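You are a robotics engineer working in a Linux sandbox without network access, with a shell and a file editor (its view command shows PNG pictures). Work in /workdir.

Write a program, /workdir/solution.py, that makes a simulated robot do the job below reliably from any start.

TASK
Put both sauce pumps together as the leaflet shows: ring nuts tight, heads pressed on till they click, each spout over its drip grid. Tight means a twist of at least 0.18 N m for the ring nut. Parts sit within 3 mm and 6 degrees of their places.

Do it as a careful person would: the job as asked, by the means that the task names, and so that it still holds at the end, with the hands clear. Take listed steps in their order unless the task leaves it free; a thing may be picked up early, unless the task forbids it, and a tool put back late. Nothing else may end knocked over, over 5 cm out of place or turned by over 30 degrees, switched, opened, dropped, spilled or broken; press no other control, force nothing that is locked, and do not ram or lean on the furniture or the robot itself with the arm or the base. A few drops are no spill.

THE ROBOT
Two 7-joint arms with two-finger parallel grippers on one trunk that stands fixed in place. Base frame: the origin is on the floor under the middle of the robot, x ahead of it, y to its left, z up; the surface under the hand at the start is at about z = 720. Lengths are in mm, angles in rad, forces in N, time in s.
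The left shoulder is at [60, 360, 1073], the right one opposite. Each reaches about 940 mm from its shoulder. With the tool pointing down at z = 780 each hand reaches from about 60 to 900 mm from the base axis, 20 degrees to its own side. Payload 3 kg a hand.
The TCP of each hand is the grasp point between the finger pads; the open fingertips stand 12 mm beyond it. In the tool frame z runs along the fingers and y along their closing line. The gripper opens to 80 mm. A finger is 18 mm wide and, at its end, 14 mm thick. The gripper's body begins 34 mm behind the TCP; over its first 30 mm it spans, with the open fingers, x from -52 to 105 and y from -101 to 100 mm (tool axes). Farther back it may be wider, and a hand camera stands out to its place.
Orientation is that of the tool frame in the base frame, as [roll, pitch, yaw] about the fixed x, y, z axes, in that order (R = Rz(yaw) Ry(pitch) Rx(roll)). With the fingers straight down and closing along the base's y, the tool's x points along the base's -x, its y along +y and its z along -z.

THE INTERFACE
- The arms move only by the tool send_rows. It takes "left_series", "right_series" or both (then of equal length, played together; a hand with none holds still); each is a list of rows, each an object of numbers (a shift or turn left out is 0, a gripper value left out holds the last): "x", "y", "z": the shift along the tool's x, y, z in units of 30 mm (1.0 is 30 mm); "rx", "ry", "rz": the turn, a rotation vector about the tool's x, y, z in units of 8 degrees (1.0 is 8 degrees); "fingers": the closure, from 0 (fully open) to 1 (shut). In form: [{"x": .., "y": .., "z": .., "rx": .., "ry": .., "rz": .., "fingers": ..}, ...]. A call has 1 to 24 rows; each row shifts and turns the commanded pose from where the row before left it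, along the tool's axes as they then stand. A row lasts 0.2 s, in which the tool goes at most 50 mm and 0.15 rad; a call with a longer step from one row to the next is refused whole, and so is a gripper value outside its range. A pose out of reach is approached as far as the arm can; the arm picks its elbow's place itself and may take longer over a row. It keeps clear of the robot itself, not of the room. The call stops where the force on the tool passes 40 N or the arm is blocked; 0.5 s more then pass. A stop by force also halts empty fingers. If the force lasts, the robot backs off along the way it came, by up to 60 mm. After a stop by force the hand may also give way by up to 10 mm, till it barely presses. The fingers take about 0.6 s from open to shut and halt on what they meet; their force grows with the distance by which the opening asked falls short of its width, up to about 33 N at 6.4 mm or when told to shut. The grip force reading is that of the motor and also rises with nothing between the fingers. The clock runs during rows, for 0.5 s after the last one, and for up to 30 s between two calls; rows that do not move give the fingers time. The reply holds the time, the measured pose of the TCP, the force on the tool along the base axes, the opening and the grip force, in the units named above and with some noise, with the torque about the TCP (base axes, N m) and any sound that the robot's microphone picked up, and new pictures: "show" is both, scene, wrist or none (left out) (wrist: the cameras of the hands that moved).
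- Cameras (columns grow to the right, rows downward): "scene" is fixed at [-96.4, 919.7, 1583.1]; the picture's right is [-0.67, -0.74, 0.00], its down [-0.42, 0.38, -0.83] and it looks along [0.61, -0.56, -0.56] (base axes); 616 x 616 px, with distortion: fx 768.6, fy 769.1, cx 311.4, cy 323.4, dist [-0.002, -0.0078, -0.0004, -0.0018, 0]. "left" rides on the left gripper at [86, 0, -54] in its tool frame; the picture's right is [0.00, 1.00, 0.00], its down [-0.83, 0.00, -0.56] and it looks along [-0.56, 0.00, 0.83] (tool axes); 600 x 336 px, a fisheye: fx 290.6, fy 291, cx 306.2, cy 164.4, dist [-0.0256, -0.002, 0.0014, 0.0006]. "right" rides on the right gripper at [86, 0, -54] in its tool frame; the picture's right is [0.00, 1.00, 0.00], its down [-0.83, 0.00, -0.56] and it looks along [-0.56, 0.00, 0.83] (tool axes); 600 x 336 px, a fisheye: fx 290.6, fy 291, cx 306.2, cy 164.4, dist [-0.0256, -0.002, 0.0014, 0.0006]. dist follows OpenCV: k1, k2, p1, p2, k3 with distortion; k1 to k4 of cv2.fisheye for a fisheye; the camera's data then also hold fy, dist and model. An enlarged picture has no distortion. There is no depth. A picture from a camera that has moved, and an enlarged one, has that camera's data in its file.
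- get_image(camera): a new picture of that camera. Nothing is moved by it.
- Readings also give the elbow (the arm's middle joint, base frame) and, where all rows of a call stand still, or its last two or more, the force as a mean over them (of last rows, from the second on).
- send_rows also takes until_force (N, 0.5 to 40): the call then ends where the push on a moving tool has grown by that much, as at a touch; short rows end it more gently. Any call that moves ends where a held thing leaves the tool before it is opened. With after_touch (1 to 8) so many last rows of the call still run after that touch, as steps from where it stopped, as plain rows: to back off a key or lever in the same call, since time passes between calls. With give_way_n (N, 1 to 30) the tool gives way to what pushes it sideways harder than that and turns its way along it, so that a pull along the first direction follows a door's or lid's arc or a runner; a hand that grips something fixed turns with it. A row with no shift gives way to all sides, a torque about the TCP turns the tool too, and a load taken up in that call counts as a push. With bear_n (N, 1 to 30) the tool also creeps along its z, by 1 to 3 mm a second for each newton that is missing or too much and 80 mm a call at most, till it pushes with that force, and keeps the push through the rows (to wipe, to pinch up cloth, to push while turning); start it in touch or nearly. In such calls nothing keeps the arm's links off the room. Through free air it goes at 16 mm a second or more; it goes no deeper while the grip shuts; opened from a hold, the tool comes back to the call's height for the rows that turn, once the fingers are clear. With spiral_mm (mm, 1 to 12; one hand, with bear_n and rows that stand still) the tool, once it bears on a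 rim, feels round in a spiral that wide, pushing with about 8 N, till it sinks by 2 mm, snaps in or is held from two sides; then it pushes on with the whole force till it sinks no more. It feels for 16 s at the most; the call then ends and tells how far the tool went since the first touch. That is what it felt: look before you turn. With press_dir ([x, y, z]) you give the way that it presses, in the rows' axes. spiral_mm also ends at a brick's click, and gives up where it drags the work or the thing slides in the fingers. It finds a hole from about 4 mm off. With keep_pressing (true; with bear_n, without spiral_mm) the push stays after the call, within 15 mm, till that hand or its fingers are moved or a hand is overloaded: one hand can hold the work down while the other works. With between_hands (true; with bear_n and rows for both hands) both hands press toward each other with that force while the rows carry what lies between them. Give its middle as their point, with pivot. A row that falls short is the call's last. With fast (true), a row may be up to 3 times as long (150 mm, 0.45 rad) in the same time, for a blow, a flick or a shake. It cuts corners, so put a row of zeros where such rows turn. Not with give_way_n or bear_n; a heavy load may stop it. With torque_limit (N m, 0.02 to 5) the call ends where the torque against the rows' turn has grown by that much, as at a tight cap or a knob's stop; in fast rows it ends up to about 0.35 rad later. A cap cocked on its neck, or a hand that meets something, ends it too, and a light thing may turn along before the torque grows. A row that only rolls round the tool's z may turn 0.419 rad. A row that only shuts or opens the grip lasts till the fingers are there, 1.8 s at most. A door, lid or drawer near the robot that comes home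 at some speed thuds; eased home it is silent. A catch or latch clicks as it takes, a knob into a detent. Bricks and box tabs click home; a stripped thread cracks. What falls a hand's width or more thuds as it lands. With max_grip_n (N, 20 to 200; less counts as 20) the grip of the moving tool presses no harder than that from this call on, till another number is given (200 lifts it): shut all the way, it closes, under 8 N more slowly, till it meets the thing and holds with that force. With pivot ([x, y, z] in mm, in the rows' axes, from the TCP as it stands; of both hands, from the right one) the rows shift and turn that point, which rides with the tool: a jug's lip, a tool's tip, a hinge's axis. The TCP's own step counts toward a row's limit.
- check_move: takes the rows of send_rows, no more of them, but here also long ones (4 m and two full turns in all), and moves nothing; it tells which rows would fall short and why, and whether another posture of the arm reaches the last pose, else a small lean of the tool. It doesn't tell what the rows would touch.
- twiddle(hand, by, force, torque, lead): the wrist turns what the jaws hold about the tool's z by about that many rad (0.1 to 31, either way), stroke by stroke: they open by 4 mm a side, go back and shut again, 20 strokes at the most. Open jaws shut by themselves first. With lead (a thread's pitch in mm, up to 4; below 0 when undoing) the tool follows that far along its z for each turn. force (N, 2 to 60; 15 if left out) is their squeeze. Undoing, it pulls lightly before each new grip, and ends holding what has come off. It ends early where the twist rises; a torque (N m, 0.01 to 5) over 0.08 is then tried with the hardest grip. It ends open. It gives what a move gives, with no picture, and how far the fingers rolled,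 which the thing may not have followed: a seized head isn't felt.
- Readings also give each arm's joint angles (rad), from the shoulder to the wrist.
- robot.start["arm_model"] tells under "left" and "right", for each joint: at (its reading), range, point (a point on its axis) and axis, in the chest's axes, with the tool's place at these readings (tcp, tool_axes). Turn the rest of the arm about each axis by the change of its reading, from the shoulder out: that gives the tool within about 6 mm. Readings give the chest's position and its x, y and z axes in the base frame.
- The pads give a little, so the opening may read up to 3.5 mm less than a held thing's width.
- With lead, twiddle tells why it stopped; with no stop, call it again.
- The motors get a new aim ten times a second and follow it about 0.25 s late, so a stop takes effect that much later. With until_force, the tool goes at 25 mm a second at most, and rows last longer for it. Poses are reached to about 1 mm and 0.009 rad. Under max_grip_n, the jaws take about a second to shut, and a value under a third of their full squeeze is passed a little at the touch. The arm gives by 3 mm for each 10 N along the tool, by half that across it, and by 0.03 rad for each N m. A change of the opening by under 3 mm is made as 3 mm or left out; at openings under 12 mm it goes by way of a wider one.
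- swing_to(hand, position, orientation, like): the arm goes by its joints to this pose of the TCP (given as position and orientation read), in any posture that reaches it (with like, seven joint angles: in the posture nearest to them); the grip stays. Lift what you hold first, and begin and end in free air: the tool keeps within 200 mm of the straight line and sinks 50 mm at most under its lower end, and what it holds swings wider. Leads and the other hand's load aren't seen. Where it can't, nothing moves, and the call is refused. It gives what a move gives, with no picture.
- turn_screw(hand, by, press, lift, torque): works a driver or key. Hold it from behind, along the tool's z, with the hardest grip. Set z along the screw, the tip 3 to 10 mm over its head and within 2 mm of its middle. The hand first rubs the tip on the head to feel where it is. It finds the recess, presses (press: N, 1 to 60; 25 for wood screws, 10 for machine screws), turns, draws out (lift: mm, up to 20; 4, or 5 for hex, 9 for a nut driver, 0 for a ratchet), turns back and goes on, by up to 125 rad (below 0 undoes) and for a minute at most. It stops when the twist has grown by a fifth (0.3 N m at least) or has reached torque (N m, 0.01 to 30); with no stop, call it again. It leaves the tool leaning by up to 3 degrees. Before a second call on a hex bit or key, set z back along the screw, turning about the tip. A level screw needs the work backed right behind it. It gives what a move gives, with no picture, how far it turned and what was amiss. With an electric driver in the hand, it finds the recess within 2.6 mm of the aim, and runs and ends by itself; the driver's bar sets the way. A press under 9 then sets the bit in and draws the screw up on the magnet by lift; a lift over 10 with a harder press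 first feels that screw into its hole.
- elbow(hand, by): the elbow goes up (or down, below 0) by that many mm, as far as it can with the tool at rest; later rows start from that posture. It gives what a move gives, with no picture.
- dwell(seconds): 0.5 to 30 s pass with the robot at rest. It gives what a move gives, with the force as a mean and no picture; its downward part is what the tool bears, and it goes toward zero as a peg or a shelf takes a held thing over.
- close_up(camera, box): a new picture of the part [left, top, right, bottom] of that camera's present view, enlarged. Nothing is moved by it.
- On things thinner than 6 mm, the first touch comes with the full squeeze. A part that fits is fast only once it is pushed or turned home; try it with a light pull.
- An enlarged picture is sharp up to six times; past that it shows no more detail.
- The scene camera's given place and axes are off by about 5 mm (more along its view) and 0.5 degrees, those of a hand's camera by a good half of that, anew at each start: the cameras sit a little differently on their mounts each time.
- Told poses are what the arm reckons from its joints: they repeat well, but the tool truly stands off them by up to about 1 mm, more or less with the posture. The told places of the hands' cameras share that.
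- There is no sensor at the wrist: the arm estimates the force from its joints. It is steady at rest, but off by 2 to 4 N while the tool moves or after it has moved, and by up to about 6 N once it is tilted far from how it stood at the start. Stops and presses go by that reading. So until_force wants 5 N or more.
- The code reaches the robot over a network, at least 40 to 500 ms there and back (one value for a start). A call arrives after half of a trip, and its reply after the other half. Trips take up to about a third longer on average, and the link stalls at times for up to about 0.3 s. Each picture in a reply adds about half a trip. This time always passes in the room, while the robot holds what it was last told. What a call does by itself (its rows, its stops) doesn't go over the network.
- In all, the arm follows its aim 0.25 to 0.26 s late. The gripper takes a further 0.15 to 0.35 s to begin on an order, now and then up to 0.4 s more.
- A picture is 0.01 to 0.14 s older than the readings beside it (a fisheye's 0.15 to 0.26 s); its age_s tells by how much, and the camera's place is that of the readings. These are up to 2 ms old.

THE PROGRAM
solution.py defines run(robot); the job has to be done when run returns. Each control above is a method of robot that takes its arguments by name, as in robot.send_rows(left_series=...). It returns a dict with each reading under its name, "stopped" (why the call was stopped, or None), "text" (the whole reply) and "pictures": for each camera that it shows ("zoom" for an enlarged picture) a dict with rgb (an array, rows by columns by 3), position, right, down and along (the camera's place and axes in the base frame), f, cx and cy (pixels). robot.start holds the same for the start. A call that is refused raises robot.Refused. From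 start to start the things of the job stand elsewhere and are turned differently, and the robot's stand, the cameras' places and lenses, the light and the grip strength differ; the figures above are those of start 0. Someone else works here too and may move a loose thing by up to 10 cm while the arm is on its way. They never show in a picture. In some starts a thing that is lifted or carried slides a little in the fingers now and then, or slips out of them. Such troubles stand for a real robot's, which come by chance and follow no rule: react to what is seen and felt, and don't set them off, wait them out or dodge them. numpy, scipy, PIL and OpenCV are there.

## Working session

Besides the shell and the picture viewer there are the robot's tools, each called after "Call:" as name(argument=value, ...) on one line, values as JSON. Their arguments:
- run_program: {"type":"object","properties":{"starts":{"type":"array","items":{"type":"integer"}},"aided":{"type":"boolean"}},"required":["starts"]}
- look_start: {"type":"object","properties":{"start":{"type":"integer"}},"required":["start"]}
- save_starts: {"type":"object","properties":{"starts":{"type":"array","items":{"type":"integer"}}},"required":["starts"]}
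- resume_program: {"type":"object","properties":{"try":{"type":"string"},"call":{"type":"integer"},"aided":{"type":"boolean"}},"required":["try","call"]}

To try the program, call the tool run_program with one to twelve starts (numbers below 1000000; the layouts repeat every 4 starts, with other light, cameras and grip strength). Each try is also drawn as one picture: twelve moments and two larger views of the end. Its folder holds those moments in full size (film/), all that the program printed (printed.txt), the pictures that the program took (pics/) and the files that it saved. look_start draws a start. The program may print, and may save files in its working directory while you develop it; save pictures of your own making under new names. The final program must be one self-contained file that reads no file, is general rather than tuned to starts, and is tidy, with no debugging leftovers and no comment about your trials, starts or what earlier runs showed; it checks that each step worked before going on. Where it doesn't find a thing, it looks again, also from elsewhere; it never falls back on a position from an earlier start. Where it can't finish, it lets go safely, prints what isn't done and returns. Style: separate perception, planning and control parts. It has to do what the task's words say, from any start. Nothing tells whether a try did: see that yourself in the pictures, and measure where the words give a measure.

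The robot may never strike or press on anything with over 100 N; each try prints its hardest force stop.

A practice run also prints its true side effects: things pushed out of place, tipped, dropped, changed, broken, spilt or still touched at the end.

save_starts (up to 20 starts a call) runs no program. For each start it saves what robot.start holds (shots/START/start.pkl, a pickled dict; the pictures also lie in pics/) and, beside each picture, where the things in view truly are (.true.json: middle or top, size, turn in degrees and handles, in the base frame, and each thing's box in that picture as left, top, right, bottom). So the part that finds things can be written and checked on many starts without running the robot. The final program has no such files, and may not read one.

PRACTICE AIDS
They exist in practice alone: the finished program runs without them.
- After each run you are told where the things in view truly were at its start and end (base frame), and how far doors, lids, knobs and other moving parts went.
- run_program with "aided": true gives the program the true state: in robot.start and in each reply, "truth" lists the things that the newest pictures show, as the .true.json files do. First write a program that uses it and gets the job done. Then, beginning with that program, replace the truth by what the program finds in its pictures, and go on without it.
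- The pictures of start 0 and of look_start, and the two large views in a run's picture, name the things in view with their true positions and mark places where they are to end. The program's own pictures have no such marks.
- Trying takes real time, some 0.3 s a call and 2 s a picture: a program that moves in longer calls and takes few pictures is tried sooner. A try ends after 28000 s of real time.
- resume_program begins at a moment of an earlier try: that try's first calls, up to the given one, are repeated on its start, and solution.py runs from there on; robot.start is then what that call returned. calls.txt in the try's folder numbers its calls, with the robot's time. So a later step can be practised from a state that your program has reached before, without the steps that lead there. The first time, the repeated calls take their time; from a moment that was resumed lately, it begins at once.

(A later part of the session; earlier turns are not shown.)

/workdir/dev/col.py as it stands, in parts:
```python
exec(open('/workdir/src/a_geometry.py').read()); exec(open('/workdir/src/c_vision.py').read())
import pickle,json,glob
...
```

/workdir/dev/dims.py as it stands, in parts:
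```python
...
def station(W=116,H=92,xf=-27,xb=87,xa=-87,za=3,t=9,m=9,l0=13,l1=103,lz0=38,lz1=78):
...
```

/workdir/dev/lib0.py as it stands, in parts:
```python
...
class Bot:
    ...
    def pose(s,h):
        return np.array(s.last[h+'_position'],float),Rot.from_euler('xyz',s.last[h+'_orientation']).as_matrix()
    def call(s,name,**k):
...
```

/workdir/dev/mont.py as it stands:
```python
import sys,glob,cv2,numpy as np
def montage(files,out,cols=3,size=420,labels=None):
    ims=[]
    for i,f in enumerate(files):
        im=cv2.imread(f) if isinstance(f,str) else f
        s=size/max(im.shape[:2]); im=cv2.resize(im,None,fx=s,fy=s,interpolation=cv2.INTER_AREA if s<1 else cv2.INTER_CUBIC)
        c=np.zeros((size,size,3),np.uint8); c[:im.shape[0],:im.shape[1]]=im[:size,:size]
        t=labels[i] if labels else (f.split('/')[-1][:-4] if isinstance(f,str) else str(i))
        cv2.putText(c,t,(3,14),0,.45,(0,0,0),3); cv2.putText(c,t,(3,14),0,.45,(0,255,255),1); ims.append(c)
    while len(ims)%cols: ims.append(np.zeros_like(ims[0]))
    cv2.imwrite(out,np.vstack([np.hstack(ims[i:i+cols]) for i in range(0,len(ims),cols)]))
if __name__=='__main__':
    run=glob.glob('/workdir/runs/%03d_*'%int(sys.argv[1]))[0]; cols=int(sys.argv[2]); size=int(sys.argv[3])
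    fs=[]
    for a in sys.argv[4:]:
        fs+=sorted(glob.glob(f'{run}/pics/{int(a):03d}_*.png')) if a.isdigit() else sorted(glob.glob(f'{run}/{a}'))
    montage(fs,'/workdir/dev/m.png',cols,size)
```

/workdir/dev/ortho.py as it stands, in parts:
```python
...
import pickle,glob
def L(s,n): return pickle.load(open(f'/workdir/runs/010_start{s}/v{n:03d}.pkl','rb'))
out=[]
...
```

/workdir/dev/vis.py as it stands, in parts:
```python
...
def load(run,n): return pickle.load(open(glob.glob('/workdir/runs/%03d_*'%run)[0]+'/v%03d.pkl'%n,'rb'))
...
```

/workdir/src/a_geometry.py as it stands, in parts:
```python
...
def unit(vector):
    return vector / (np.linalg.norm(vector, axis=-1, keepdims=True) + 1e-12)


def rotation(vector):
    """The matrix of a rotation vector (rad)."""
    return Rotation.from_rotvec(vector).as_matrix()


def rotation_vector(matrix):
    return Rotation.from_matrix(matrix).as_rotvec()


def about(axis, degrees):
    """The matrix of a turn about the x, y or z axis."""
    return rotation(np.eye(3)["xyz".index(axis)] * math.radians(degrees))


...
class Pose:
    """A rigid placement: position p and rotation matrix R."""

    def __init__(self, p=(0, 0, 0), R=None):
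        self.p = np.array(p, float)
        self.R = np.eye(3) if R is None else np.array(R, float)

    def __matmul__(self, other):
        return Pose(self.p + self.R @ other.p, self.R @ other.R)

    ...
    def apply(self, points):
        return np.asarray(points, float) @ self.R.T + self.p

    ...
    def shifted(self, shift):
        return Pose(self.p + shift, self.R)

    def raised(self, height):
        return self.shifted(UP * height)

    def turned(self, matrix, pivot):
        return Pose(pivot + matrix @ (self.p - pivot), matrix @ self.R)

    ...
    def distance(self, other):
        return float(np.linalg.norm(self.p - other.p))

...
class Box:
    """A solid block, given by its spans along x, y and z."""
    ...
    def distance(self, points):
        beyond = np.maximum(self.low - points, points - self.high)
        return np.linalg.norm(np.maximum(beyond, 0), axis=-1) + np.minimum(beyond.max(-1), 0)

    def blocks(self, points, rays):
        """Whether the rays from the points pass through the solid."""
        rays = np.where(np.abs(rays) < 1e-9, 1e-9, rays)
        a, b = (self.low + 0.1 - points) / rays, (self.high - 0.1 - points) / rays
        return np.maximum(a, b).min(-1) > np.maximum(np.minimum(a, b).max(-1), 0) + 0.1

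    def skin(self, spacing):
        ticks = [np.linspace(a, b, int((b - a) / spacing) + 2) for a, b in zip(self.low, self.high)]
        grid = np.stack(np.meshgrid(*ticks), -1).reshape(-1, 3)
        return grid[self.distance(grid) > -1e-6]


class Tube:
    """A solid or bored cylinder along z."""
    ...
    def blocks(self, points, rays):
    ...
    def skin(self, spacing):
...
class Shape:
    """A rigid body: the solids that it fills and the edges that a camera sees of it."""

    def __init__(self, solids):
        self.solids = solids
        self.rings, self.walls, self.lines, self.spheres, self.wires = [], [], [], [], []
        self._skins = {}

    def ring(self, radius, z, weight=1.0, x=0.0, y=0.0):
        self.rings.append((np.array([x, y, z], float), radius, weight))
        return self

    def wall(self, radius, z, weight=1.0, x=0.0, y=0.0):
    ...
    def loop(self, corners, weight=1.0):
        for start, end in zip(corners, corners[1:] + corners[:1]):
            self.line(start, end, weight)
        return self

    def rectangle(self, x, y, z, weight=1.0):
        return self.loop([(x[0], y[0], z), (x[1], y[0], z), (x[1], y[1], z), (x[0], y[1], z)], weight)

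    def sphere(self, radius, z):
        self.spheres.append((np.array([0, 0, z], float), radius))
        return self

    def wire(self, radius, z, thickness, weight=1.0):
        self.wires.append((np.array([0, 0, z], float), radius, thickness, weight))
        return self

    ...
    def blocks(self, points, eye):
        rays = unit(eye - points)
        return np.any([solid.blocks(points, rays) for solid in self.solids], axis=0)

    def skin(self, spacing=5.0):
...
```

View /workdir/dev/m.png

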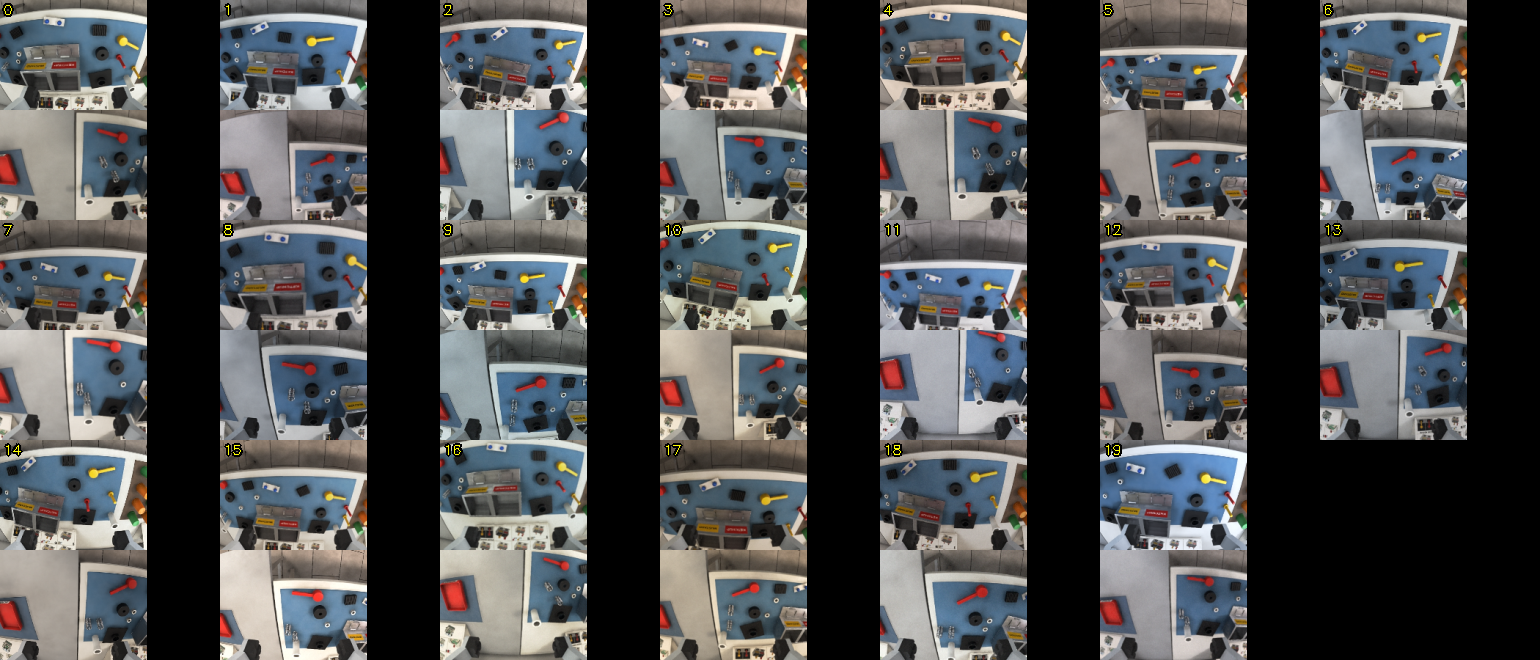

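```bash
cd /workdir/src; cat > b_models.py <<'E'


# ======================================================================================
# MODELS: the station, the parts and the hand. Each part's frame is under its middle.
# ======================================================================================

WELL_X, WELL_Y, STATION_TOP = 29.0, 58.0, 92.0
SEAT_X, APRON_TOP = -58.0, 8.0
LABEL_X, LABEL_Z = -29.2, 60.3


def station_shape():
    front, back, apron, half, wall = -29, 87, -87, 116, 9
    walls = [((front, front + wall), (-half, half)), ((back - wall, back), (-half, half)),
             ((front, back), (-wall, wall)), ((front, back), (half - wall, half)), ((front, back), (wall - half, -half))]
    shape = Shape([Box(x, y, (0, STATION_TOP)) for x, y in walls] + [Box((apron, back), (-half, half), (0, APRON_TOP))])
    shape.rectangle((front, back), (-half, half), STATION_TOP)
    shape.line((apron, -half, APRON_TOP), (apron, half, APRON_TOP), 0.5)
    for side in (-1, 1):
        shape.solids.append(Box((SEAT_X - 24, SEAT_X + 24), side * WELL_Y + np.array([-29, 29]), (APRON_TOP, 14)))
        shape.rectangle((front + wall, back - wall), (side * wall, side * (half - wall)), STATION_TOP)
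        shape.line((apron, side * half, APRON_TOP), (front, side * half, APRON_TOP), 0.5)
        shape.line((front, side * half, APRON_TOP), (front, side * half, STATION_TOP))
        shape.loop([(LABEL_X, side * WELL_Y + y, LABEL_Z + z) for y, z in ((-45, -20), (45, -20), (45, 20), (-45, 20))])
    return shape


def grid_shape():
    shape = Shape([Box((-20, 20), (-25, 25), (0, 15))]).rectangle((-20, 20), (-25, 25), 0.3)
    for y in np.linspace(-23.05, 23.05, 8):
        shape.rectangle((-20, 20), (y - 1.95, y + 1.95), 15, 0.5)
    return shape


def lid_shape():
    shape = Shape([Box((-55, 55), (-55, 55), (7, 10)), Box((-48, 48), (-48, 48), (0, 7)),
                   Tube(20.6, (10, 29.5), 16.5), Tube(20.6, (29.5, 31), 18)])
    shape.rectangle((-55, 55), (-55, 55), 10).rectangle((-55, 55), (-55, 55), 7, 0.5)
    return shape.ring(20.6, 31, 0.5).ring(18, 31, 0.5).ring(16.5, 29.5).ring(20.6, 10, 0.5).wall(20.6, (10, 19), 0.5)


def barrel_shape():
    shape = Shape([Tube(14.7, (0, 1.3)), Tube(16, (1.3, 80), 12.85), Tube(19.5, (80, 90.5), 12.85),
                   Tube(18.5, (90.5, 92), 14.35)])
    shape.ring(16, 1.3).wall(16, (1.3, 80)).ring(19.5, 80).wall(19.5, (80, 91))
    return shape.ring(19.5, 91).ring(18.5, 92, 0.5).ring(14.35, 92, 0.5).ring(12.85, 90.5)


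def ball_shape():
    return Shape([Tube(5.6, (2.4, 13.6))]).sphere(7.9, 8)


def spring_shape():
    shape = Shape([Tube(11.9, (0, 50))], see_through=True)
    for z in np.linspace(1, 49, 11):
        shape.wire(11, z, 1.8)
    return shape


def plunger_shape():
    shape = Shape([Tube(12.5, (0, 11.5)), Tube(6, (11.5, 76.5)), Tube(4.5, (76.5, 78))])
    shape.ring(12.5, 0.4).ring(12.5, 11.5).wall(12.5, (0.4, 11.5)).ring(6, 11.5, 0.5).wall(6, (11.5, 76.5))
    return shape.ring(6, 76.5).ring(4.5, 78, 0.5)


def nut_shape():
    shape = Shape([Tube(26, (0, 24.5), 6.45), Tube(24.5, (24.5, 26), 7.55)]).ring(26, 0).wall(26, (0, 24.5))
    return shape.ring(26, 24.5).ring(24.5, 26, 0.5).ring(7.55, 26).ring(6.45, 24.9)


def collar_shape():
    shape = Shape([Tube(11, (0, 10.8), 6.35), Tube(10.8, (10.8, 12), 7.55)]).ring(11, 0.3).wall(11, (0.3, 11.7))
    return shape.ring(11, 11.8).ring(7.55, 12, 0.5).ring(6.35, 10.8)


def head_shape():
    shape = Shape([Tube(19, (0, 24.5)), Tube(17.5, (24.5, 26)), Box((0, 92), (-6, 6), (10, 20))])
    shape.ring(19, 0).wall(19, (0, 24.5)).ring(19, 24.5, 0.5).ring(17.5, 26, 0.5)
    return shape.rectangle((0, 92), (-6, 6), 19.5).rectangle((0, 92), (-6, 6), 10.5)


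# period: the turn (degrees) after which a part looks the same, 0 for a round one.
# tint, core: its colour, and points of it that show that colour from all sides.
# stand: how high it waits above the mat. floor: how low on it the fingertips reach.
# widths: what the fingers span, closing along its y and, where it has flat sides, along its x.
Kind = namedtuple("Kind", "name shape period tint core stand floor widths")

STATION = Kind("station", station_shape(), 360, "sauce",
               [(LABEL_X, y, LABEL_Z + z) for y in (-92, 92, -24, 24) for z in (13, -13)], 0, 0, ())
GRID = Kind("drip grid", grid_shape(), 180, "dark", [(0, 0, 8), (13, 0, 8), (-13, 0, 8), (0, 17, 8), (0, -17, 8)], 0, 6.5, (50, 40))
LID = Kind("lid", lid_shape(), 90, "dark", [(44, 44, 9), (-44, 44, 9), (44, -44, 9), (-44, -44, 9), (0, 0, 9)], 0, 11.5, (41.2,))
BARREL = Kind("barrel", barrel_shape(), 0, "pale", [(0, 0, 45), (0, 0, 15), (14, 0, 84), (-14, 0, 84)], 0, 81, (39,))
BALL = Kind("ball", ball_shape(), 0, "blue", [(0, 0, 8)], 7, 2, (16,))
SPRING = Kind("spring", spring_shape(), 0, "busy", [(0, 0, 25), (0, 0, 10), (0, 0, 40)], 0, 33, (24,))
NUT = Kind("ring nut", nut_shape(), 0, "dark", [(18, 0, 13), (-18, 0, 13), (0, 18, 13), (0, -18, 13)], 0, 12, (52,))
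COLLAR = Kind("portion collar", collar_shape(), 0, "light", [(9, 0, 11), (-9, 0, 11), (0, 9, 11), (0, -9, 11)], 0, 2, (22,))
SAUCE_TINTS = ("red", "yellow")
PLUNGERS = {tint: Kind(tint + " plunger", plunger_shape(), 0, tint, [(0, 0, 6), (0, 0, 40), (0, 0, 70)], 0, 54, (12,))
            for tint in SAUCE_TINTS}
HEADS = {tint: Kind(tint + " head", head_shape(), 360, tint,
                    [(0, 0, 13), (80, 0, 15), (45, 0, 15), (0, 13, 13), (0, -13, 13)], 0, 5, (38,))
         for tint in SAUCE_TINTS}
INVENTORY = [(LID, 2), (BARREL, 2), (NUT, 2), (GRID, 2)] + [(kind, 1) for kind in (*HEADS.values(), *PLUNGERS.values())]
INVENTORY += [(BALL, 2), (COLLAR, 2), (SPRING, 2)]

FINGERTIP, FINGER_HALF_WIDTH, FULL_OPENING = 12.0, 9.0, 80.0


def finger_shape(opening):
    """Both fingers in the tool's frame."""
    inner, across = opening / 2, (-FINGER_HALF_WIDTH, FINGER_HALF_WIDTH)
    return Shape([box for side in (-1, 1) for box in (
        Box(across, (side * inner, side * (inner + 15)), (-9, FINGERTIP)),
        Box((-10.5, 10.5), (side * (inner + 3), side * (inner + 27)), (-34, -9)))])


PALM = Shape([Box((-18, 18), (-102, 102), (-50, -34)), Box((-32, 32), (-102, 102), (-105, -50)),
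              Box((-52, -30), (-16, 16), (-85, -45)), Box((28, 80), (-12, 12), (-100, -70)),
              Box((74, 112), (-14, 14), (-84, -58)), Box((82, 101), (-14, 14), (-58, -47)), Tube(48, (-200, -105))])
E
python3 - <<'E'
import re
s=open('a_geometry.py').read()
s=s.replace('''    def __init__(self, solids):
        self.solids = solids
''','''    def __init__(self, solids, see_through=False):
        self.solids, self.see_through = solids, see_through
''')
s=s.replace('''        rays = unit(eye - points)
        return np.any([solid.blocks(points, rays) for solid in self.solids], axis=0)
''','''        rays = unit(eye - points)
        return np.any([solid.blocks(points, rays) for solid in self.solids], axis=0) & (not self.see_through)
''')
open('a_geometry.py','w').write(s)
E
cat > c_vision.py <<'E'


# ======================================================================================
# PERCEPTION 1: pictures, and fitting shapes to their edges
# ======================================================================================


class Body:
    """Something with a shape and a pose."""

    def __init__(self, shape, pose):
        self.shape, self.pose = shape, pose

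    @property
    def middle(self):
        return self.pose.apply(self.shape.middle)


def sample(image, pixels):
    """The image's values at an array of (column, row) places, interpolated."""
    flat = pixels.reshape(-1, 2).astype(np.float32)
    padded = np.zeros((-(-max(len(flat), 1) // 1024) * 1024, 2), np.float32)
    padded[:len(flat)] = flat
    values = cv2.remap(image, padded.reshape(-1, 1024, 2), None, cv2.INTER_LINEAR, borderMode=cv2.BORDER_REPLICATE)
    return values.reshape(len(padded), -1)[:len(flat)].reshape(pixels.shape[:-1] + image.shape[2:])


class View:
    """A hand camera's picture and how points of the room fall in it.

    mount is the camera's offset from its told pose, shared by all views of that camera;
    fingers are the bodies of the hand that stand in the picture."""

    def __init__(self, picture, mount, fingers=()):
        self.rgb = np.asarray(picture["rgb"])
        axes = np.array([picture["right"], picture["down"], picture["along"]], float).T
        self.told = Pose(picture["position"], Rotation.from_matrix(axes).as_matrix())
        self.mount, self.fingers = mount, list(fingers)
        self.focal = np.array([picture["f"], picture.get("fy", picture["f"])], float)
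        self.centre = np.array([picture["cx"], picture["cy"]], float)
        self.fisheye = picture["dist"] if picture.get("model") == "fisheye" else None
        self.size = np.array(self.rgb.shape[1::-1])
        self.tone = cv2.GaussianBlur(np.sqrt(self.rgb.astype(np.float32) / 255 + 0.01), (0, 0), 0.9)
        dx, dy = (cv2.Sobel(self.tone, cv2.CV_32F, *order, scale=0.125) for order in ((1, 0), (0, 1)))
        self.slant = cv2.GaussianBlur(np.dstack([(dx * dx - dy * dy).mean(2), 2 * (dx * dy).mean(2)]), (0, 0), 0.8)
        self.faint = max(3 * math.sqrt(np.percentile(np.linalg.norm(self.slant, axis=2), 35)), 0.003)
        self._fields, self._tints = {}, None

    @property
    def camera(self):
        return self.told @ self.mount

    def project(self, points):
        local = self.camera.local(points)
        if self.fisheye is None:
            return self.centre + self.focal * local[..., :2] / np.maximum(local[..., 2:], 1.0)
        off_axis = np.linalg.norm(local[..., :2], axis=-1, keepdims=True) + 1e-9
        angle = np.minimum(np.arctan2(off_axis, local[..., 2:]), 1.6)
        bent = angle * np.polyval(list(self.fisheye[::-1]) + [1.0], angle ** 2)
        return self.centre + self.focal * bent * local[..., :2] / off_axis

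    def inside(self, pixels, margin=3):
        within = ((pixels >= margin) & (pixels <= self.size - 1 - margin)).all(-1)
        if self.fisheye is not None:
            within &= np.linalg.norm((pixels - self.centre) / self.focal, axis=-1) < 0.95
        return within

    def scale(self, point):
        """Pixels to the millimetre at a point."""
        return self.focal[0] / np.linalg.norm(point - self.camera.p)

    def sees(self, points, bodies):
        """Which of the points lie in the picture and behind none of the bodies."""
        eye = self.camera.p
        seen = self.inside(self.project(points))
        for body in list(bodies) + self.fingers:
            if seen.any():
                seen[seen] = ~body.shape.blocks(body.pose.local(points[seen]), body.pose.local(eye))
        return seen

    def edges(self, body, others, spacing):
        """The body's visible edge points, with their tangents and weights."""
        points, tangents, weights = body.shape.edges(body.pose.local(self.camera.p), spacing)
        points, tangents = body.pose.apply(points), tangents @ body.pose.R.T
        seen = self.sees(points, [body] + [other for other in others if other is not body])
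        return points[seen], tangents[seen], weights[seen]

    def normals(self, points, tangents):
        along = unit(self.project(points + 0.1 * tangents) - self.project(points))
        return np.stack([-along[..., 1], along[..., 0]], -1)

    def tint(self, name):
        """A map of the pixels that show the named colour."""
        if self._tints is None:
            red, green, blue = cv2.GaussianBlur(self.rgb, (0, 0), 1.0).astype(np.float32).transpose(2, 0, 1) + 8
            light = (red + green + blue) / 3
            mat = (blue > 1.25 * red) & (green > 1.12 * red) & (blue < 1.45 * green) & (light > 45)
            level = np.median(light[mat]) if mat.mean() > 0.03 else 0.6 * np.percentile(light, 90)
            grey = (blue < 1.25 * red) & (red < 1.35 * blue)
            sharp = (np.linalg.norm(self.slant, axis=2) > 0.012 ** 2).astype(np.float32)
            tints = {"mat": mat, "dark": (grey | (light < 40)) & (light < level), "pale": grey & (light > level),
                     "light": light > 1.25 * level, "blue": (blue > 1.45 * green) & (blue > 1.6 * red),
                     "red": (red > 1.7 * green) & (red > 1.6 * blue) & (green < 1.35 * blue),
                     "yellow": (green > 1.5 * blue) & (green > 0.6 * red) & (red > green),
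                     "busy": cv2.GaussianBlur(sharp, (0, 0), 3) > 0.45}
            tints["sauce"] = tints["red"] | tints["yellow"]
            self._tints = {key: mask.astype(np.uint8) for key, mask in tints.items()}
        return self._tints[name]

    def field(self, blur):
        """The direction of the edges at each pixel, as a doubled angle; faint edges give short vectors."""
        blur = max(round(blur * 2) / 2, 0.5)
        if blur not in self._fields:
            field = self.slant / (np.linalg.norm(self.slant, axis=2, keepdims=True) + self.faint ** 2)
            self._fields[blur] = cv2.GaussianBlur(field, (0, 0), blur) * math.sqrt(1 + (blur / 2.5) ** 2)
        return self._fields[blur]

    def agreement(self, points, tangents, shifts, blur):
        """For each shift of the edge points, how well each lies on an edge of its own direction."""
        normals = self.normals(points, tangents)
        doubled = np.c_[normals[:, 0] ** 2 - normals[:, 1] ** 2, 2 * normals[:, 0] * normals[:, 1]]
        pixels = self.project(points + shifts[:, None])
        return (sample(self.field(blur), pixels) * doubled).sum(-1) * self.inside(pixels)

    def nearest_edges(self, pixels, normals, reach):
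        """Along each normal, the offset of the likeliest edge within reach, and its strength (0 to 1)."""
        steps = np.arange(-math.ceil(reach) - 2, math.ceil(reach) + 2.1, 0.5)
        line = pixels[:, None] + steps[:, None] * normals[:, None]
        sideways = (normals[:, ::-1] * [1.5, -1.5])[:, None]
        tones = sum(sample(self.tone, line + k * sideways) for k in (-1, 0, 1)) / 3
        slope = np.sqrt(((tones[:, 2:] - tones[:, :-2]) ** 2).mean(-1))
        before, here, after, steps = slope[:, :-2], slope[:, 1:-1], slope[:, 2:], steps[2:-2]
        strength = here ** 2 / (here ** 2 + self.faint ** 2) * ((here >= before) & (here > after))
        best = np.argmax(strength * here ** 0.25 * np.exp(-(steps / reach) ** 2), axis=1)
        pick = np.arange(len(pixels)), best
        curve = np.minimum(before[pick] - 2 * here[pick] + after[pick], -1e-9)
        return steps[best] + 0.25 * np.clip((before[pick] - after[pick]) / curve, -2, 2), strength[pick]

    def misfit(self, body, others, reach):
        """The body's edge points, how far (mm) and which way each lies from the picture's edge, and how surely."""
        points, tangents, weights = self.edges(body, others, max(4 / self.scale(body.middle), 0.6))
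        if len(points) < 8:
            return np.zeros((0, 3)), np.zeros(0), np.zeros((0, 3)), np.zeros(0)
        pixels, normals = self.project(points), self.normals(points, tangents)
        slopes = np.stack([((self.project(points + 0.1 * e) - pixels) * normals).sum(1) for e in np.eye(3)], 1) / 0.1
        scale = np.linalg.norm(slopes, axis=1)
        reach_px = max(reach * np.median(scale), 1.5)
        offsets, strength = self.nearest_edges(pixels, normals, reach_px)
        trust = strength / (1 + (offsets / (0.4 * reach_px)) ** 2)
        return points, offsets / scale, slopes / scale[:, None], 0.2 * weights * trust / (0.1 ** 2 + (0.5 / scale) ** 2)


def tint_share(views, name, points, bodies=None):
    """For each point, the share of the views of it that show the named colour there (-1 if there is none)."""
    votes, count = np.zeros(len(points)), np.zeros(len(points))
    for view in views:
        pixels = view.project(points)
        seen = view.inside(pixels) if bodies is None else view.sees(points, bodies)
        votes += sample(view.tint(name), pixels) * seen
        count += seen
    return np.where(count > 0, votes / np.maximum(count, 1), -1)


def leverage(points, directions, origin):
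    """How a small shift and turn about origin move the points along the directions."""
    return np.c_[directions, np.cross(points - origin, directions)]


def nudged(pose, step, origin=None):
    return pose.turned(rotation(step[3:]), pose.p if origin is None else origin).shifted(step[:3])


def offset_from(anchor, pose):
    return np.r_[pose.p - anchor.p, rotation_vector(pose.R @ anchor.R.T)]


def stiffness(shifts, turns, axes=np.eye(3)):
    """The prior of a pose that may be off by these shifts (mm) and turns (degrees) in the given axes."""
    frame = np.kron(np.eye(2), axes)
    return frame @ np.diag(1 / np.r_[shifts, np.radians(turns)] ** 2) @ frame.T


def refine(body, views, others, prior, anchor=None, pivot=None, reaches=(1.2, 0.8, 0.5, 0.35, 0.3)):
    """Moves the body onto the edges in the views; the prior holds its point at pivot near the anchor."""
    anchor = anchor or body.pose
    handle = Pose(np.zeros(3) if pivot is None else anchor.local(pivot))
    for reach in reaches:
        origin = (body.pose @ handle).p
        matrix, pull = prior.copy(), -prior @ offset_from(anchor @ handle, body.pose @ handle)
        for view in views:
            points, gaps, directions, precision = view.misfit(body, others, reach)
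            rows = leverage(points, directions, origin)
            matrix += rows.T @ (rows * precision[:, None])
            pull += rows.T @ (gaps * precision)
        body.pose = nudged(body.pose, np.linalg.solve(matrix, pull), origin)


def lattice(*spans, step):
    """All shifts within the half spans along x, y and z."""
    ticks = [np.arange(-int(span / step), int(span / step) + 1) * step for span in spans]
    return np.stack(np.meshgrid(*ticks), -1).reshape(-1, 3)


def edge_scores(body, views, others, shifts, tolerance):
    """For each shift of the body, the mean agreement (up to 1) of its edges with the views."""
    total, weight = np.zeros(len(shifts)), 10.0
    for view in views:
        scale = view.scale(body.middle)
        points, tangents, weights = view.edges(body, others, max(5 / scale, 1.5))
        if len(points) >= 8:
            keep = slice(None, None, len(points) // (160 if len(shifts) > 1 else 1000) + 1)
            total += view.agreement(points[keep], tangents[keep], shifts, 0.5 * tolerance * scale) @ weights[keep]
            weight += weights[keep].sum()
    return total / weight


def match(body, views, others):
    """How well the views bear out the body's pose."""
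    return float(edge_scores(body, views, others, np.zeros((1, 3)), 0.3)[0])


def search(body, views, others, shifts, tolerance, turns=(np.eye(3),), pivot=None):
    """Puts the body at the best of the given shifts and turns, and returns its score."""
    pivot = body.pose.p if pivot is None else pivot
    trials = []
    for turn in turns:
        trial = Body(body.shape, body.pose.turned(turn, pivot))
        scores = edge_scores(trial, views, [other for other in others if other is not body], shifts, tolerance)
        trials.append((scores.max(), trial.pose.shifted(shifts[scores.argmax()])))
    score, body.pose = max(trials, key=lambda trial: trial[0])
    return float(score)
E
python3 - <<'E'
s=open('a_geometry.py').read()
s=s.replace('''        self._skins = {}

''','''        self._skins = {}
        corners = self.skin(10.0)
        self.middle = (corners.min(0) + corners.max(0)) / 2
        self.extent = float(np.linalg.norm(corners - self.middle, axis=1).max())

''',1)
s=s.replace('''        rays = unit(eye - points)
        return np.any([solid.blocks(points, rays) for solid in self.solids], axis=0) & (not self.see_through)
''','''        """Which of the points the body hides from the eye."""
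        rays = unit(eye - points)
        if self.see_through or np.linalg.norm(np.cross(self.middle - eye, rays), axis=1).min() > self.extent:
            return np.zeros(len(points), bool)
        return np.any([solid.blocks(points, rays) for solid in self.solids], axis=0)
''')
open('a_geometry.py','w').write(s)
E
cat > d_scene.py <<'E'


# ======================================================================================
# PERCEPTION 2: finding the things on the bench and keeping track of them
# ======================================================================================

BENCH_X, BENCH_Y, BENCH_Z = (540, 1000), (-260, 660), 722.0
GOOD_MATCH = 0.4


class Part(Body):
    """A thing of some kind. Once it is fitted, it rides on the station."""

    def __init__(self, kind, pose):
        super().__init__(kind.shape, pose)
        self.kind, self.fitted = kind, False


def overlap(one, other):
    """Whether two bodies would fill the same room."""
    return any(b.shape.distance(b.pose.local(a.pose.apply(a.shape.skin(8.0)))).min() < -2.5
               for a, b in ((one, other), (other, one)))


def yaw_step(kind):
    """A turn (degrees) that moves the kind's rim by a few millimetres."""
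    return 270 / (kind.shape.extent + np.linalg.norm(kind.shape.middle[:2]))


def settle_on_edges(part, views, others, reach, rise=0.5):
    """Fits a part that stands within reach of where it is thought to, and returns the match."""
    level, height = part.pose, part.pose.p[2]
    for step in [step for step in (3.0, 1.0) if step < reach]:
        shares = np.arange(-2, 3) * step / 4 if part.kind.period else [0]
        search(part, views, others, lattice(reach, reach, 0, step=step), step,
               [about("z", share * yaw_step(part.kind)) for share in shares])
        reach = step + 1
    anchor = Pose(np.append(part.pose.p[:2], height), part.pose.R)
    if part.kind.period:
        prior = stiffness((5, 5, rise), (0.02, 0.02, 5))
    else:
        prior = stiffness((5, 5, rise), (0.02, 0.02, 0.02))
    refine(part, views, others, prior, anchor)
    return match(part, views, others)


def sightings(kind, views, others, places, tolerance=3.0):
    """Parts of this kind that the views show standing at any of the places, with their matches, best first."""
    yaws = np.arange(0, kind.period, 1.5 * yaw_step(kind)) if kind.period else [0]
    guesses = []
    for turn in (about("z", yaw) for yaw in yaws):
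        left = places
        for point in kind.core:
            left = left[tint_share(views, kind.tint, left + turn @ point) > 0.3]
        tiles = np.unique(left // 60, axis=0, return_inverse=True)[1].ravel()
        for tile in (left[tiles == index] for index in np.unique(tiles)):
            guess = Part(kind, Pose(tile.mean(0), turn))
            guesses.append((search(guess, views, [], tile - guess.pose.p, tolerance), guess))
    tried, found = [], []
    for _, guess in sorted(guesses, key=lambda pair: -pair[0]):
        if len(tried) < 6 and not any(guess.pose.distance(pose) < 12 for pose in tried):
            if not any(overlap(guess, other) for other in others):
                tried.append(guess.pose)
                found.append((settle_on_edges(guess, views, others, 2 * tolerance), guess))
    return sorted(found, key=lambda pair: -pair[0])


def bench_places(height, step=3.0):
    centre = np.array([np.mean(BENCH_X), np.mean(BENCH_Y), height])
    return centre + lattice(np.ptp(BENCH_X) / 2, np.ptp(BENCH_Y) / 2, 0, step=step)


def calibrate(parts, views, reaches):
    """Fits the parts' places, the height of the mat and the cameras' mounts to all views at once."""
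    mounts = list({id(view.mount): view.mount for view in views}.values())
    slot = {id(item): slice(6 * index, 6 * index + 6) for index, item in enumerate(mounts + views + parts)}
    size = 6 * len(slot) + 1
    told = [view.told for view in views]
    for reach in reaches:
        matrix, pull = np.zeros((size, size)), np.zeros(size)
        priors = [(mount, stiffness((2.5, 2.5, 3.5), (0.3,) * 3), offset_from(Pose(), mount)) for mount in mounts]
        priors += [(view, stiffness((0.3,) * 3, (0.03,) * 3), offset_from(pose, view.told)) for view, pose in zip(views, told)]
        priors += [(part, stiffness((5, 5, 0.01), (0.001, 0.001, 5 if part.kind.period else 0.001)), np.zeros(6))
                   for part in parts]
        for item, prior, offset in priors:
            matrix[slot[id(item)], slot[id(item)]] += prior
            pull[slot[id(item)]] -= prior @ offset
        matrix[-1, -1] += 1 / 3.0 ** 2
        for part, view in itertools.product(parts, views):
            points, gaps, directions, precision = view.misfit(part, parts, reach)
            by_camera = -leverage(points, directions, view.camera.p)
            rows = np.c_[leverage(points, directions, part.pose.p), by_camera,
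                         by_camera @ np.kron(np.eye(2), view.told.R), directions[:, 2]]
            columns = np.r_[slot[id(part)], slot[id(view)], slot[id(view.mount)], size - 1]
            matrix[np.ix_(columns, columns)] += rows.T @ (rows * precision[:, None])
            pull[columns] += rows.T @ (gaps * precision)
        step = np.linalg.solve(matrix, pull)
        for mount in mounts:
            moved = nudged(mount, step[slot[id(mount)]])
            mount.p, mount.R = moved.p, moved.R
        for view in views:
            view.told = nudged(view.told, step[slot[id(view)]])
        for part in parts:
            part.pose = nudged(part.pose, step[slot[id(part)]]).raised(step[-1])
E
sed -i '1s/^import math/import itertools\nimport math/' a_geometry.py
cd ../dev; cat > env.py <<'E'
import glob,pickle,json,time,sys
for _f in sorted(glob.glob('/workdir/src/[a-y]_*.py')): exec(compile(open(_f).read(),_f,'exec'))
from mont import montage
np.set_printoptions(precision=2,suppress=True,linewidth=170)
def draw(view,bodies,others=(),scale=1,color=(0,255,0)):
    im=cv2.resize(view.rgb[...,::-1].copy(),None,fx=scale,fy=scale,interpolation=cv2.INTER_CUBIC)
    for b in bodies:
        P,T,w=view.edges(b,others,5/view.scale(b.middle))
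        for u in view.project(P):
            u=(u+.5)*scale-.5; cv2.circle(im,(int(u[0]*16),int(u[1]*16)),10,color,-1,cv2.LINE_AA,4)
    return im
def truth(s): return json.load(open(glob.glob(f'/workdir/shots/{s}/pics/*scene*.true.json')[0]))['things']
def survey_views(s):
    mounts={'left':Pose(),'right':Pose()}; V=[]
    for n in (4,8,11,15,18,21,25,28,31):
        d=pickle.load(open(f'/workdir/runs/010_start{s}/v{n:03d}.pkl','rb')); h=d['cam']; st=d['state']
        tp=Pose(st[h+'_position'],Rotation.from_euler('xyz',st[h+'_orientation']).as_matrix())
        V.append(View(d['pic'],mounts[h],[Body(finger_shape(80),tp),Body(PALM,tp)] if 0 else [Body(finger_shape(80),tp)]))
    return V,mounts
E
cat > t4.py <<'E'
from env import *
s=int(sys.argv[1]); V,mounts=survey_views(s); T=truth(s)
print([round(v.faint,4) for v in V])
t=time.time()
F=sightings(STATION,V[3:],[],bench_places(BENCH_Z,6),5); print([(round(a,2),b.pose.p,round(b.pose.yaw,1)) for a,b in F],time.time()-t)
st=F[0][1]; calibrate([st],V,(6,5,4,3,2,1.5,1,1)); print(st.pose.p,st.pose.yaw,[round(match(st,[v],[]),2) for v in V],time.time()-t)
for m in mounts.values(): print(m.p,np.degrees(rotation_vector(m.R)))
parts=[st]
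for kind,count in INVENTORY:
    t=time.time(); F=sightings(kind,V,parts,bench_places(st.pose.p[2]+kind.stand))
    print(kind.name,' '.join(f'{a:.2f}@{b.pose.p[0]:.0f},{b.pose.p[1]:.0f}' for a,b in F),'%.1fs'%(time.time()-t))
    n=0
    for a,b in F:
        if n<count and not any(overlap(b,o) for o in parts): parts.append(b); n+=1
t=time.time(); calibrate(parts,V,(1.5,1,1,.8,.8)); print('cal',time.time()-t,st.pose.p,st.pose.yaw)
for m in mounts.values(): print(m.p,np.degrees(rotation_vector(m.R)))
for p in parts:
    tt=min(T,key=lambda t:np.linalg.norm(np.array(t['centre'][:2])-p.pose.p[:2])); e=p.pose.p[:2]-tt['centre'][:2]
    if np.abs(e).max()<20: print(p.kind.name[-5:],e.round(1),end='; ')
print()
pickle.dump([(p.kind.name,p.pose.p,p.pose.R) for p in parts],open(f'lay{s%4}.pkl','wb'))
montage([draw(v,parts,parts) for v in (V[0],V[3],V[4],V[8])],'m.png',2,600)
E
python3 t4.py 8
```

```text
[0.0041, 0.006, 0.0047, 0.0067, 0.0076, 0.0072, 0.0075, 0.0067, 0.0071]
[(0.85, array([769.63, 186.15, 722.22]), 3.0), (0.85, array([769.63, 186.15, 722.22]), 3.0), (0.28, array([711.96, 183.95, 721.83]), -176.1), (0.27, array([715.96, 185.27, 722.1 ]), -173.9)] 1.7960436344146729
[767.22 185.14 722.02] 3.157076389815623 [0.67, 0.9, 0.51, 0.92, 0.91, 0.89, 0.89, 0.9, 0.84] 2.0342113971710205
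[-3.24 -1.42 -0.47] [ 0.15  0.29 -0.07]
[ 1.63 -0.03 -3.46] [-0.19  0.12 -0.15]
lid 0.83@864,408 0.78@866,-29 0.24@938,161 0.15@866,375 0.14@919,336 0.12@917,387 5.6s
barrel 0.73@854,-173 0.71@858,549 0.21@558,639 0.17@558,-115 0.17@591,235 0.14@560,-182 1.2s
ring nut 0.85@713,389 0.84@705,-53 0.40@617,362 0.39@614,51 0.17@614,655 0.16@881,-246 0.8s
drip grid 0.79@617,46 0.78@618,370 0.75@618,367 0.44@984,135 0.41@972,222 0.38@960,406 16.5s
red head 0.89@619,-67 0.26@728,475 0.19@739,475 3.3s
yellow head 0.90@651,466 0.73@652,471 3.2s
red plunger 0.77@733,470 0.77@733,470 0.05@598,-142 0.3s
yellow plunger 0.69@795,570 0.2s
ball 0.80@582,185 0.80@590,228 0.2s
portion collar 0.84@757,15 0.83@715,34 0.65@585,185 0.25@845,590 0.17@763,590 0.10@936,-194 1.1s
spring 0.18@995,214 0.17@746,562 0.17@820,564 0.16@835,580 0.14@998,305 0.13@863,636 2.7s
cal 1.717097520828247 [767.06 184.74 721.71] 3.097863391676844
[-3.38 -1.73 -0.75] [ 0.15  0.27 -0.03]
[ 1.92 -0.63 -5.59] [-0.14  0.04 -0.04]
ation [0.1 0.7]; lid [-0.2  1.4]; lid [-0.2  1. ]; arrel [ 0.9 -2.3]; arrel [0.1 1.9]; g nut [-0.7  1.4];  grid [-0.6  0.6];  grid [-0.   1.2]; unger [-0.3  1.3]; unger [-0.8  2. ]; ball [-0.2  0.6]; ball [-0.3  1. ]; ollar [ 1.1 -0.4]; ollar [-0.   0.5]; 
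```

```bash
cd /workdir/dev; cat > t5.py <<'E'
from env import *
ims=[]
for s in (8,17):
    V,mounts=survey_views(s); T=truth(s)
    for t in [t for t in T if t['name']=='spring'][:1]:
        p=Part(SPRING,Pose(t['centre'][:2]+[723]))
        for v in (V[0],V[1],V[3]):
            u=v.project(p.middle).astype(int); x,y=np.clip(u,45,555)
            ims.append(v.rgb[y-45:y+45,x-45:x+45,::-1].copy()); ims.append(cv2.cvtColor(v.tint('busy')[y-45:y+45,x-45:x+45]*255,cv2.COLOR_GRAY2BGR))
        print([tint_share(V,'busy',p.pose.apply([c])) for c in SPRING.core])
import cv2
d=pickle.load(open('/workdir/runs/010_start8/v032.pkl','rb'))
montage(ims,'m.png',6,250)
E
python3 t5.py; grep -n -i spring ../runs/006_start0/printed.txt | head; ls ../runs/006_start0/v*; ls ../runs/008_start0/v*
```

```text
[array([1.]), array([1.]), array([1.])]
[array([0.8]), array([0.8]), array([0.8])]
../runs/006_start0/v002.pkl
../runs/006_start0/v004.pkl
../runs/006_start0/v006.pkl
../runs/006_start0/v008.pkl
../runs/006_start0/v010.pkl
../runs/006_start0/v012.pkl
../runs/006_start0/v014.pkl
../runs/006_start0/v015.pkl
../runs/006_start0/v018.pkl
../runs/006_start0/v019.pkl
../runs/006_start0/v020.pkl
../runs/006_start0/v023.pkl
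../runs/006_start0/v024.pkl
../runs/006_start0/v027.pkl
../runs/006_start0/v029.pkl
../runs/006_start0/v031.pkl
../runs/006_start0/v033.pkl
../runs/006_start0/v036.pkl
../runs/006_start0/v038.pkl
../runs/006_start0/v040.pkl
../runs/006_start0/v042.pkl
../runs/006_start0/v043.pkl
../runs/008_start0/v003.pkl
../runs/008_start0/v005.pkl
../runs/008_start0/v007.pkl
../runs/008_start0/v009.pkl
../runs/008_start0/v011.pkl
../runs/008_start0/v013.pkl
../runs/008_start0/v015.pkl
../runs/008_start0/v017.pkl
../runs/008_start0/v020.pkl
../runs/008_start0/v022.pkl
../runs/008_start0/v024.pkl
../runs/008_start0/v027.pkl
../runs/008_start0/v029.pkl
../runs/008_start0/v031.pkl
../runs/008_start0/v034.pkl
../runs/008_start0/v036.pkl
../runs/008_start0/v038.pkl
../runs/008_start0/v041.pkl
../runs/008_start0/v043.pkl
../runs/008_start0/v045.pkl
../runs/008_start0/v048.pkl
../runs/008_start0/v050.pkl
../runs/008_start0/v052.pkl
../runs/008_start0/v055.pkl
../runs/008_start0/v057.pkl
../runs/008_start0/v059.pkl
../runs/008_start0/v062.pkl
../runs/008_start0/v064.pkl
../runs/008_start0/v066.pkl
../runs/008_start0/v069.pkl
../runs/008_start0/v071.pkl
../runs/008_start0/v073.pkl
../runs/008_start0/v076.pkl
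../runs/008_start0/v078.pkl
../runs/008_start0/v080.pkl
../runs/008_start0/v083.pkl
../runs/008_start0/v085.pkl
../runs/008_start0/v087.pkl
```

View /workdir/dev/m.png

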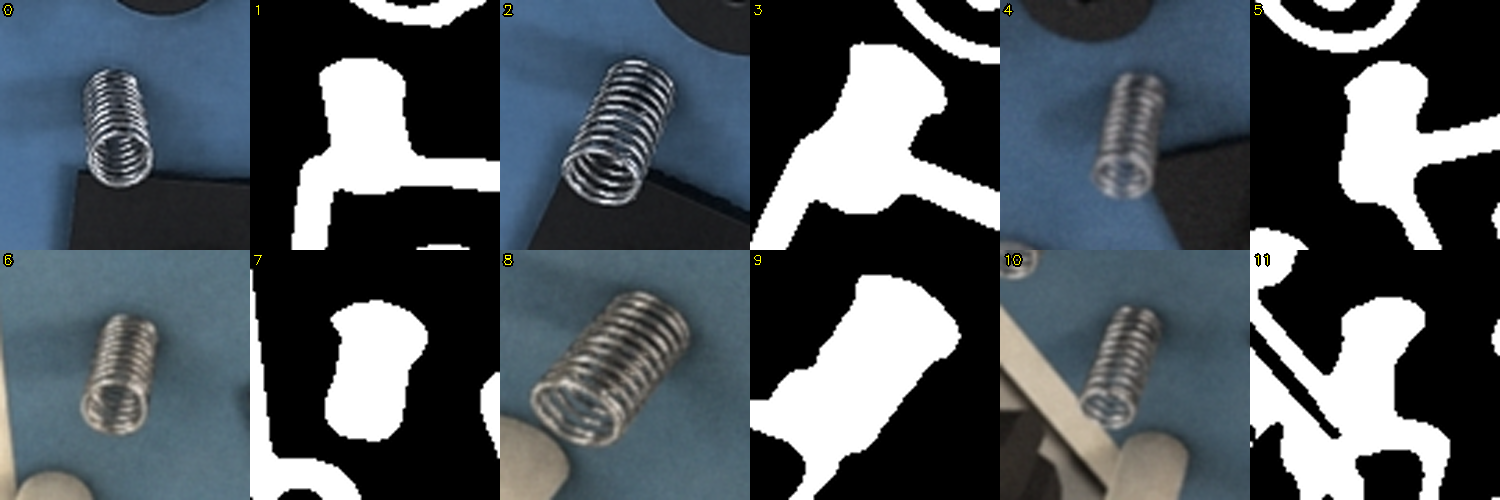

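```bash
cd /workdir/dev; cat > t5.py <<'E'
from env import *
ims=[]
for f in sorted(glob.glob('/workdir/runs/00[68]_start0/v*.pkl')):
    d=pickle.load(open(f,'rb'))
    if d['cam']=='scene': continue
    v=View(d['pic'],Pose())
    for c in ([775,-67,748],[711,-128,748]):
        c=np.array(c,float); u=v.project(c[None])
        if v.inside(u,60)[0] and v.scale(c)>2.2 and v.camera.local(c)[2]>0:
            r=int(42*v.scale(c)); x,y=np.clip(u[0].astype(int),r,600-r); print(f[-19:],c,v.scale(c))
            ims.append(v.rgb[y-r:y+r,x-r:x+r,::-1].copy())
montage(ims,'m.png',3,480)
E
python3 t5.py
```

```text
006_start0/v036.pkl [ 711. -128.  748.] 7.41448240358789
008_start0/v083.pkl [ 711. -128.  748.] 6.70947666504326
008_start0/v085.pkl [ 711. -128.  748.] 6.706931460807703
008_start0/v087.pkl [ 711. -128.  748.] 6.567111149959381
```

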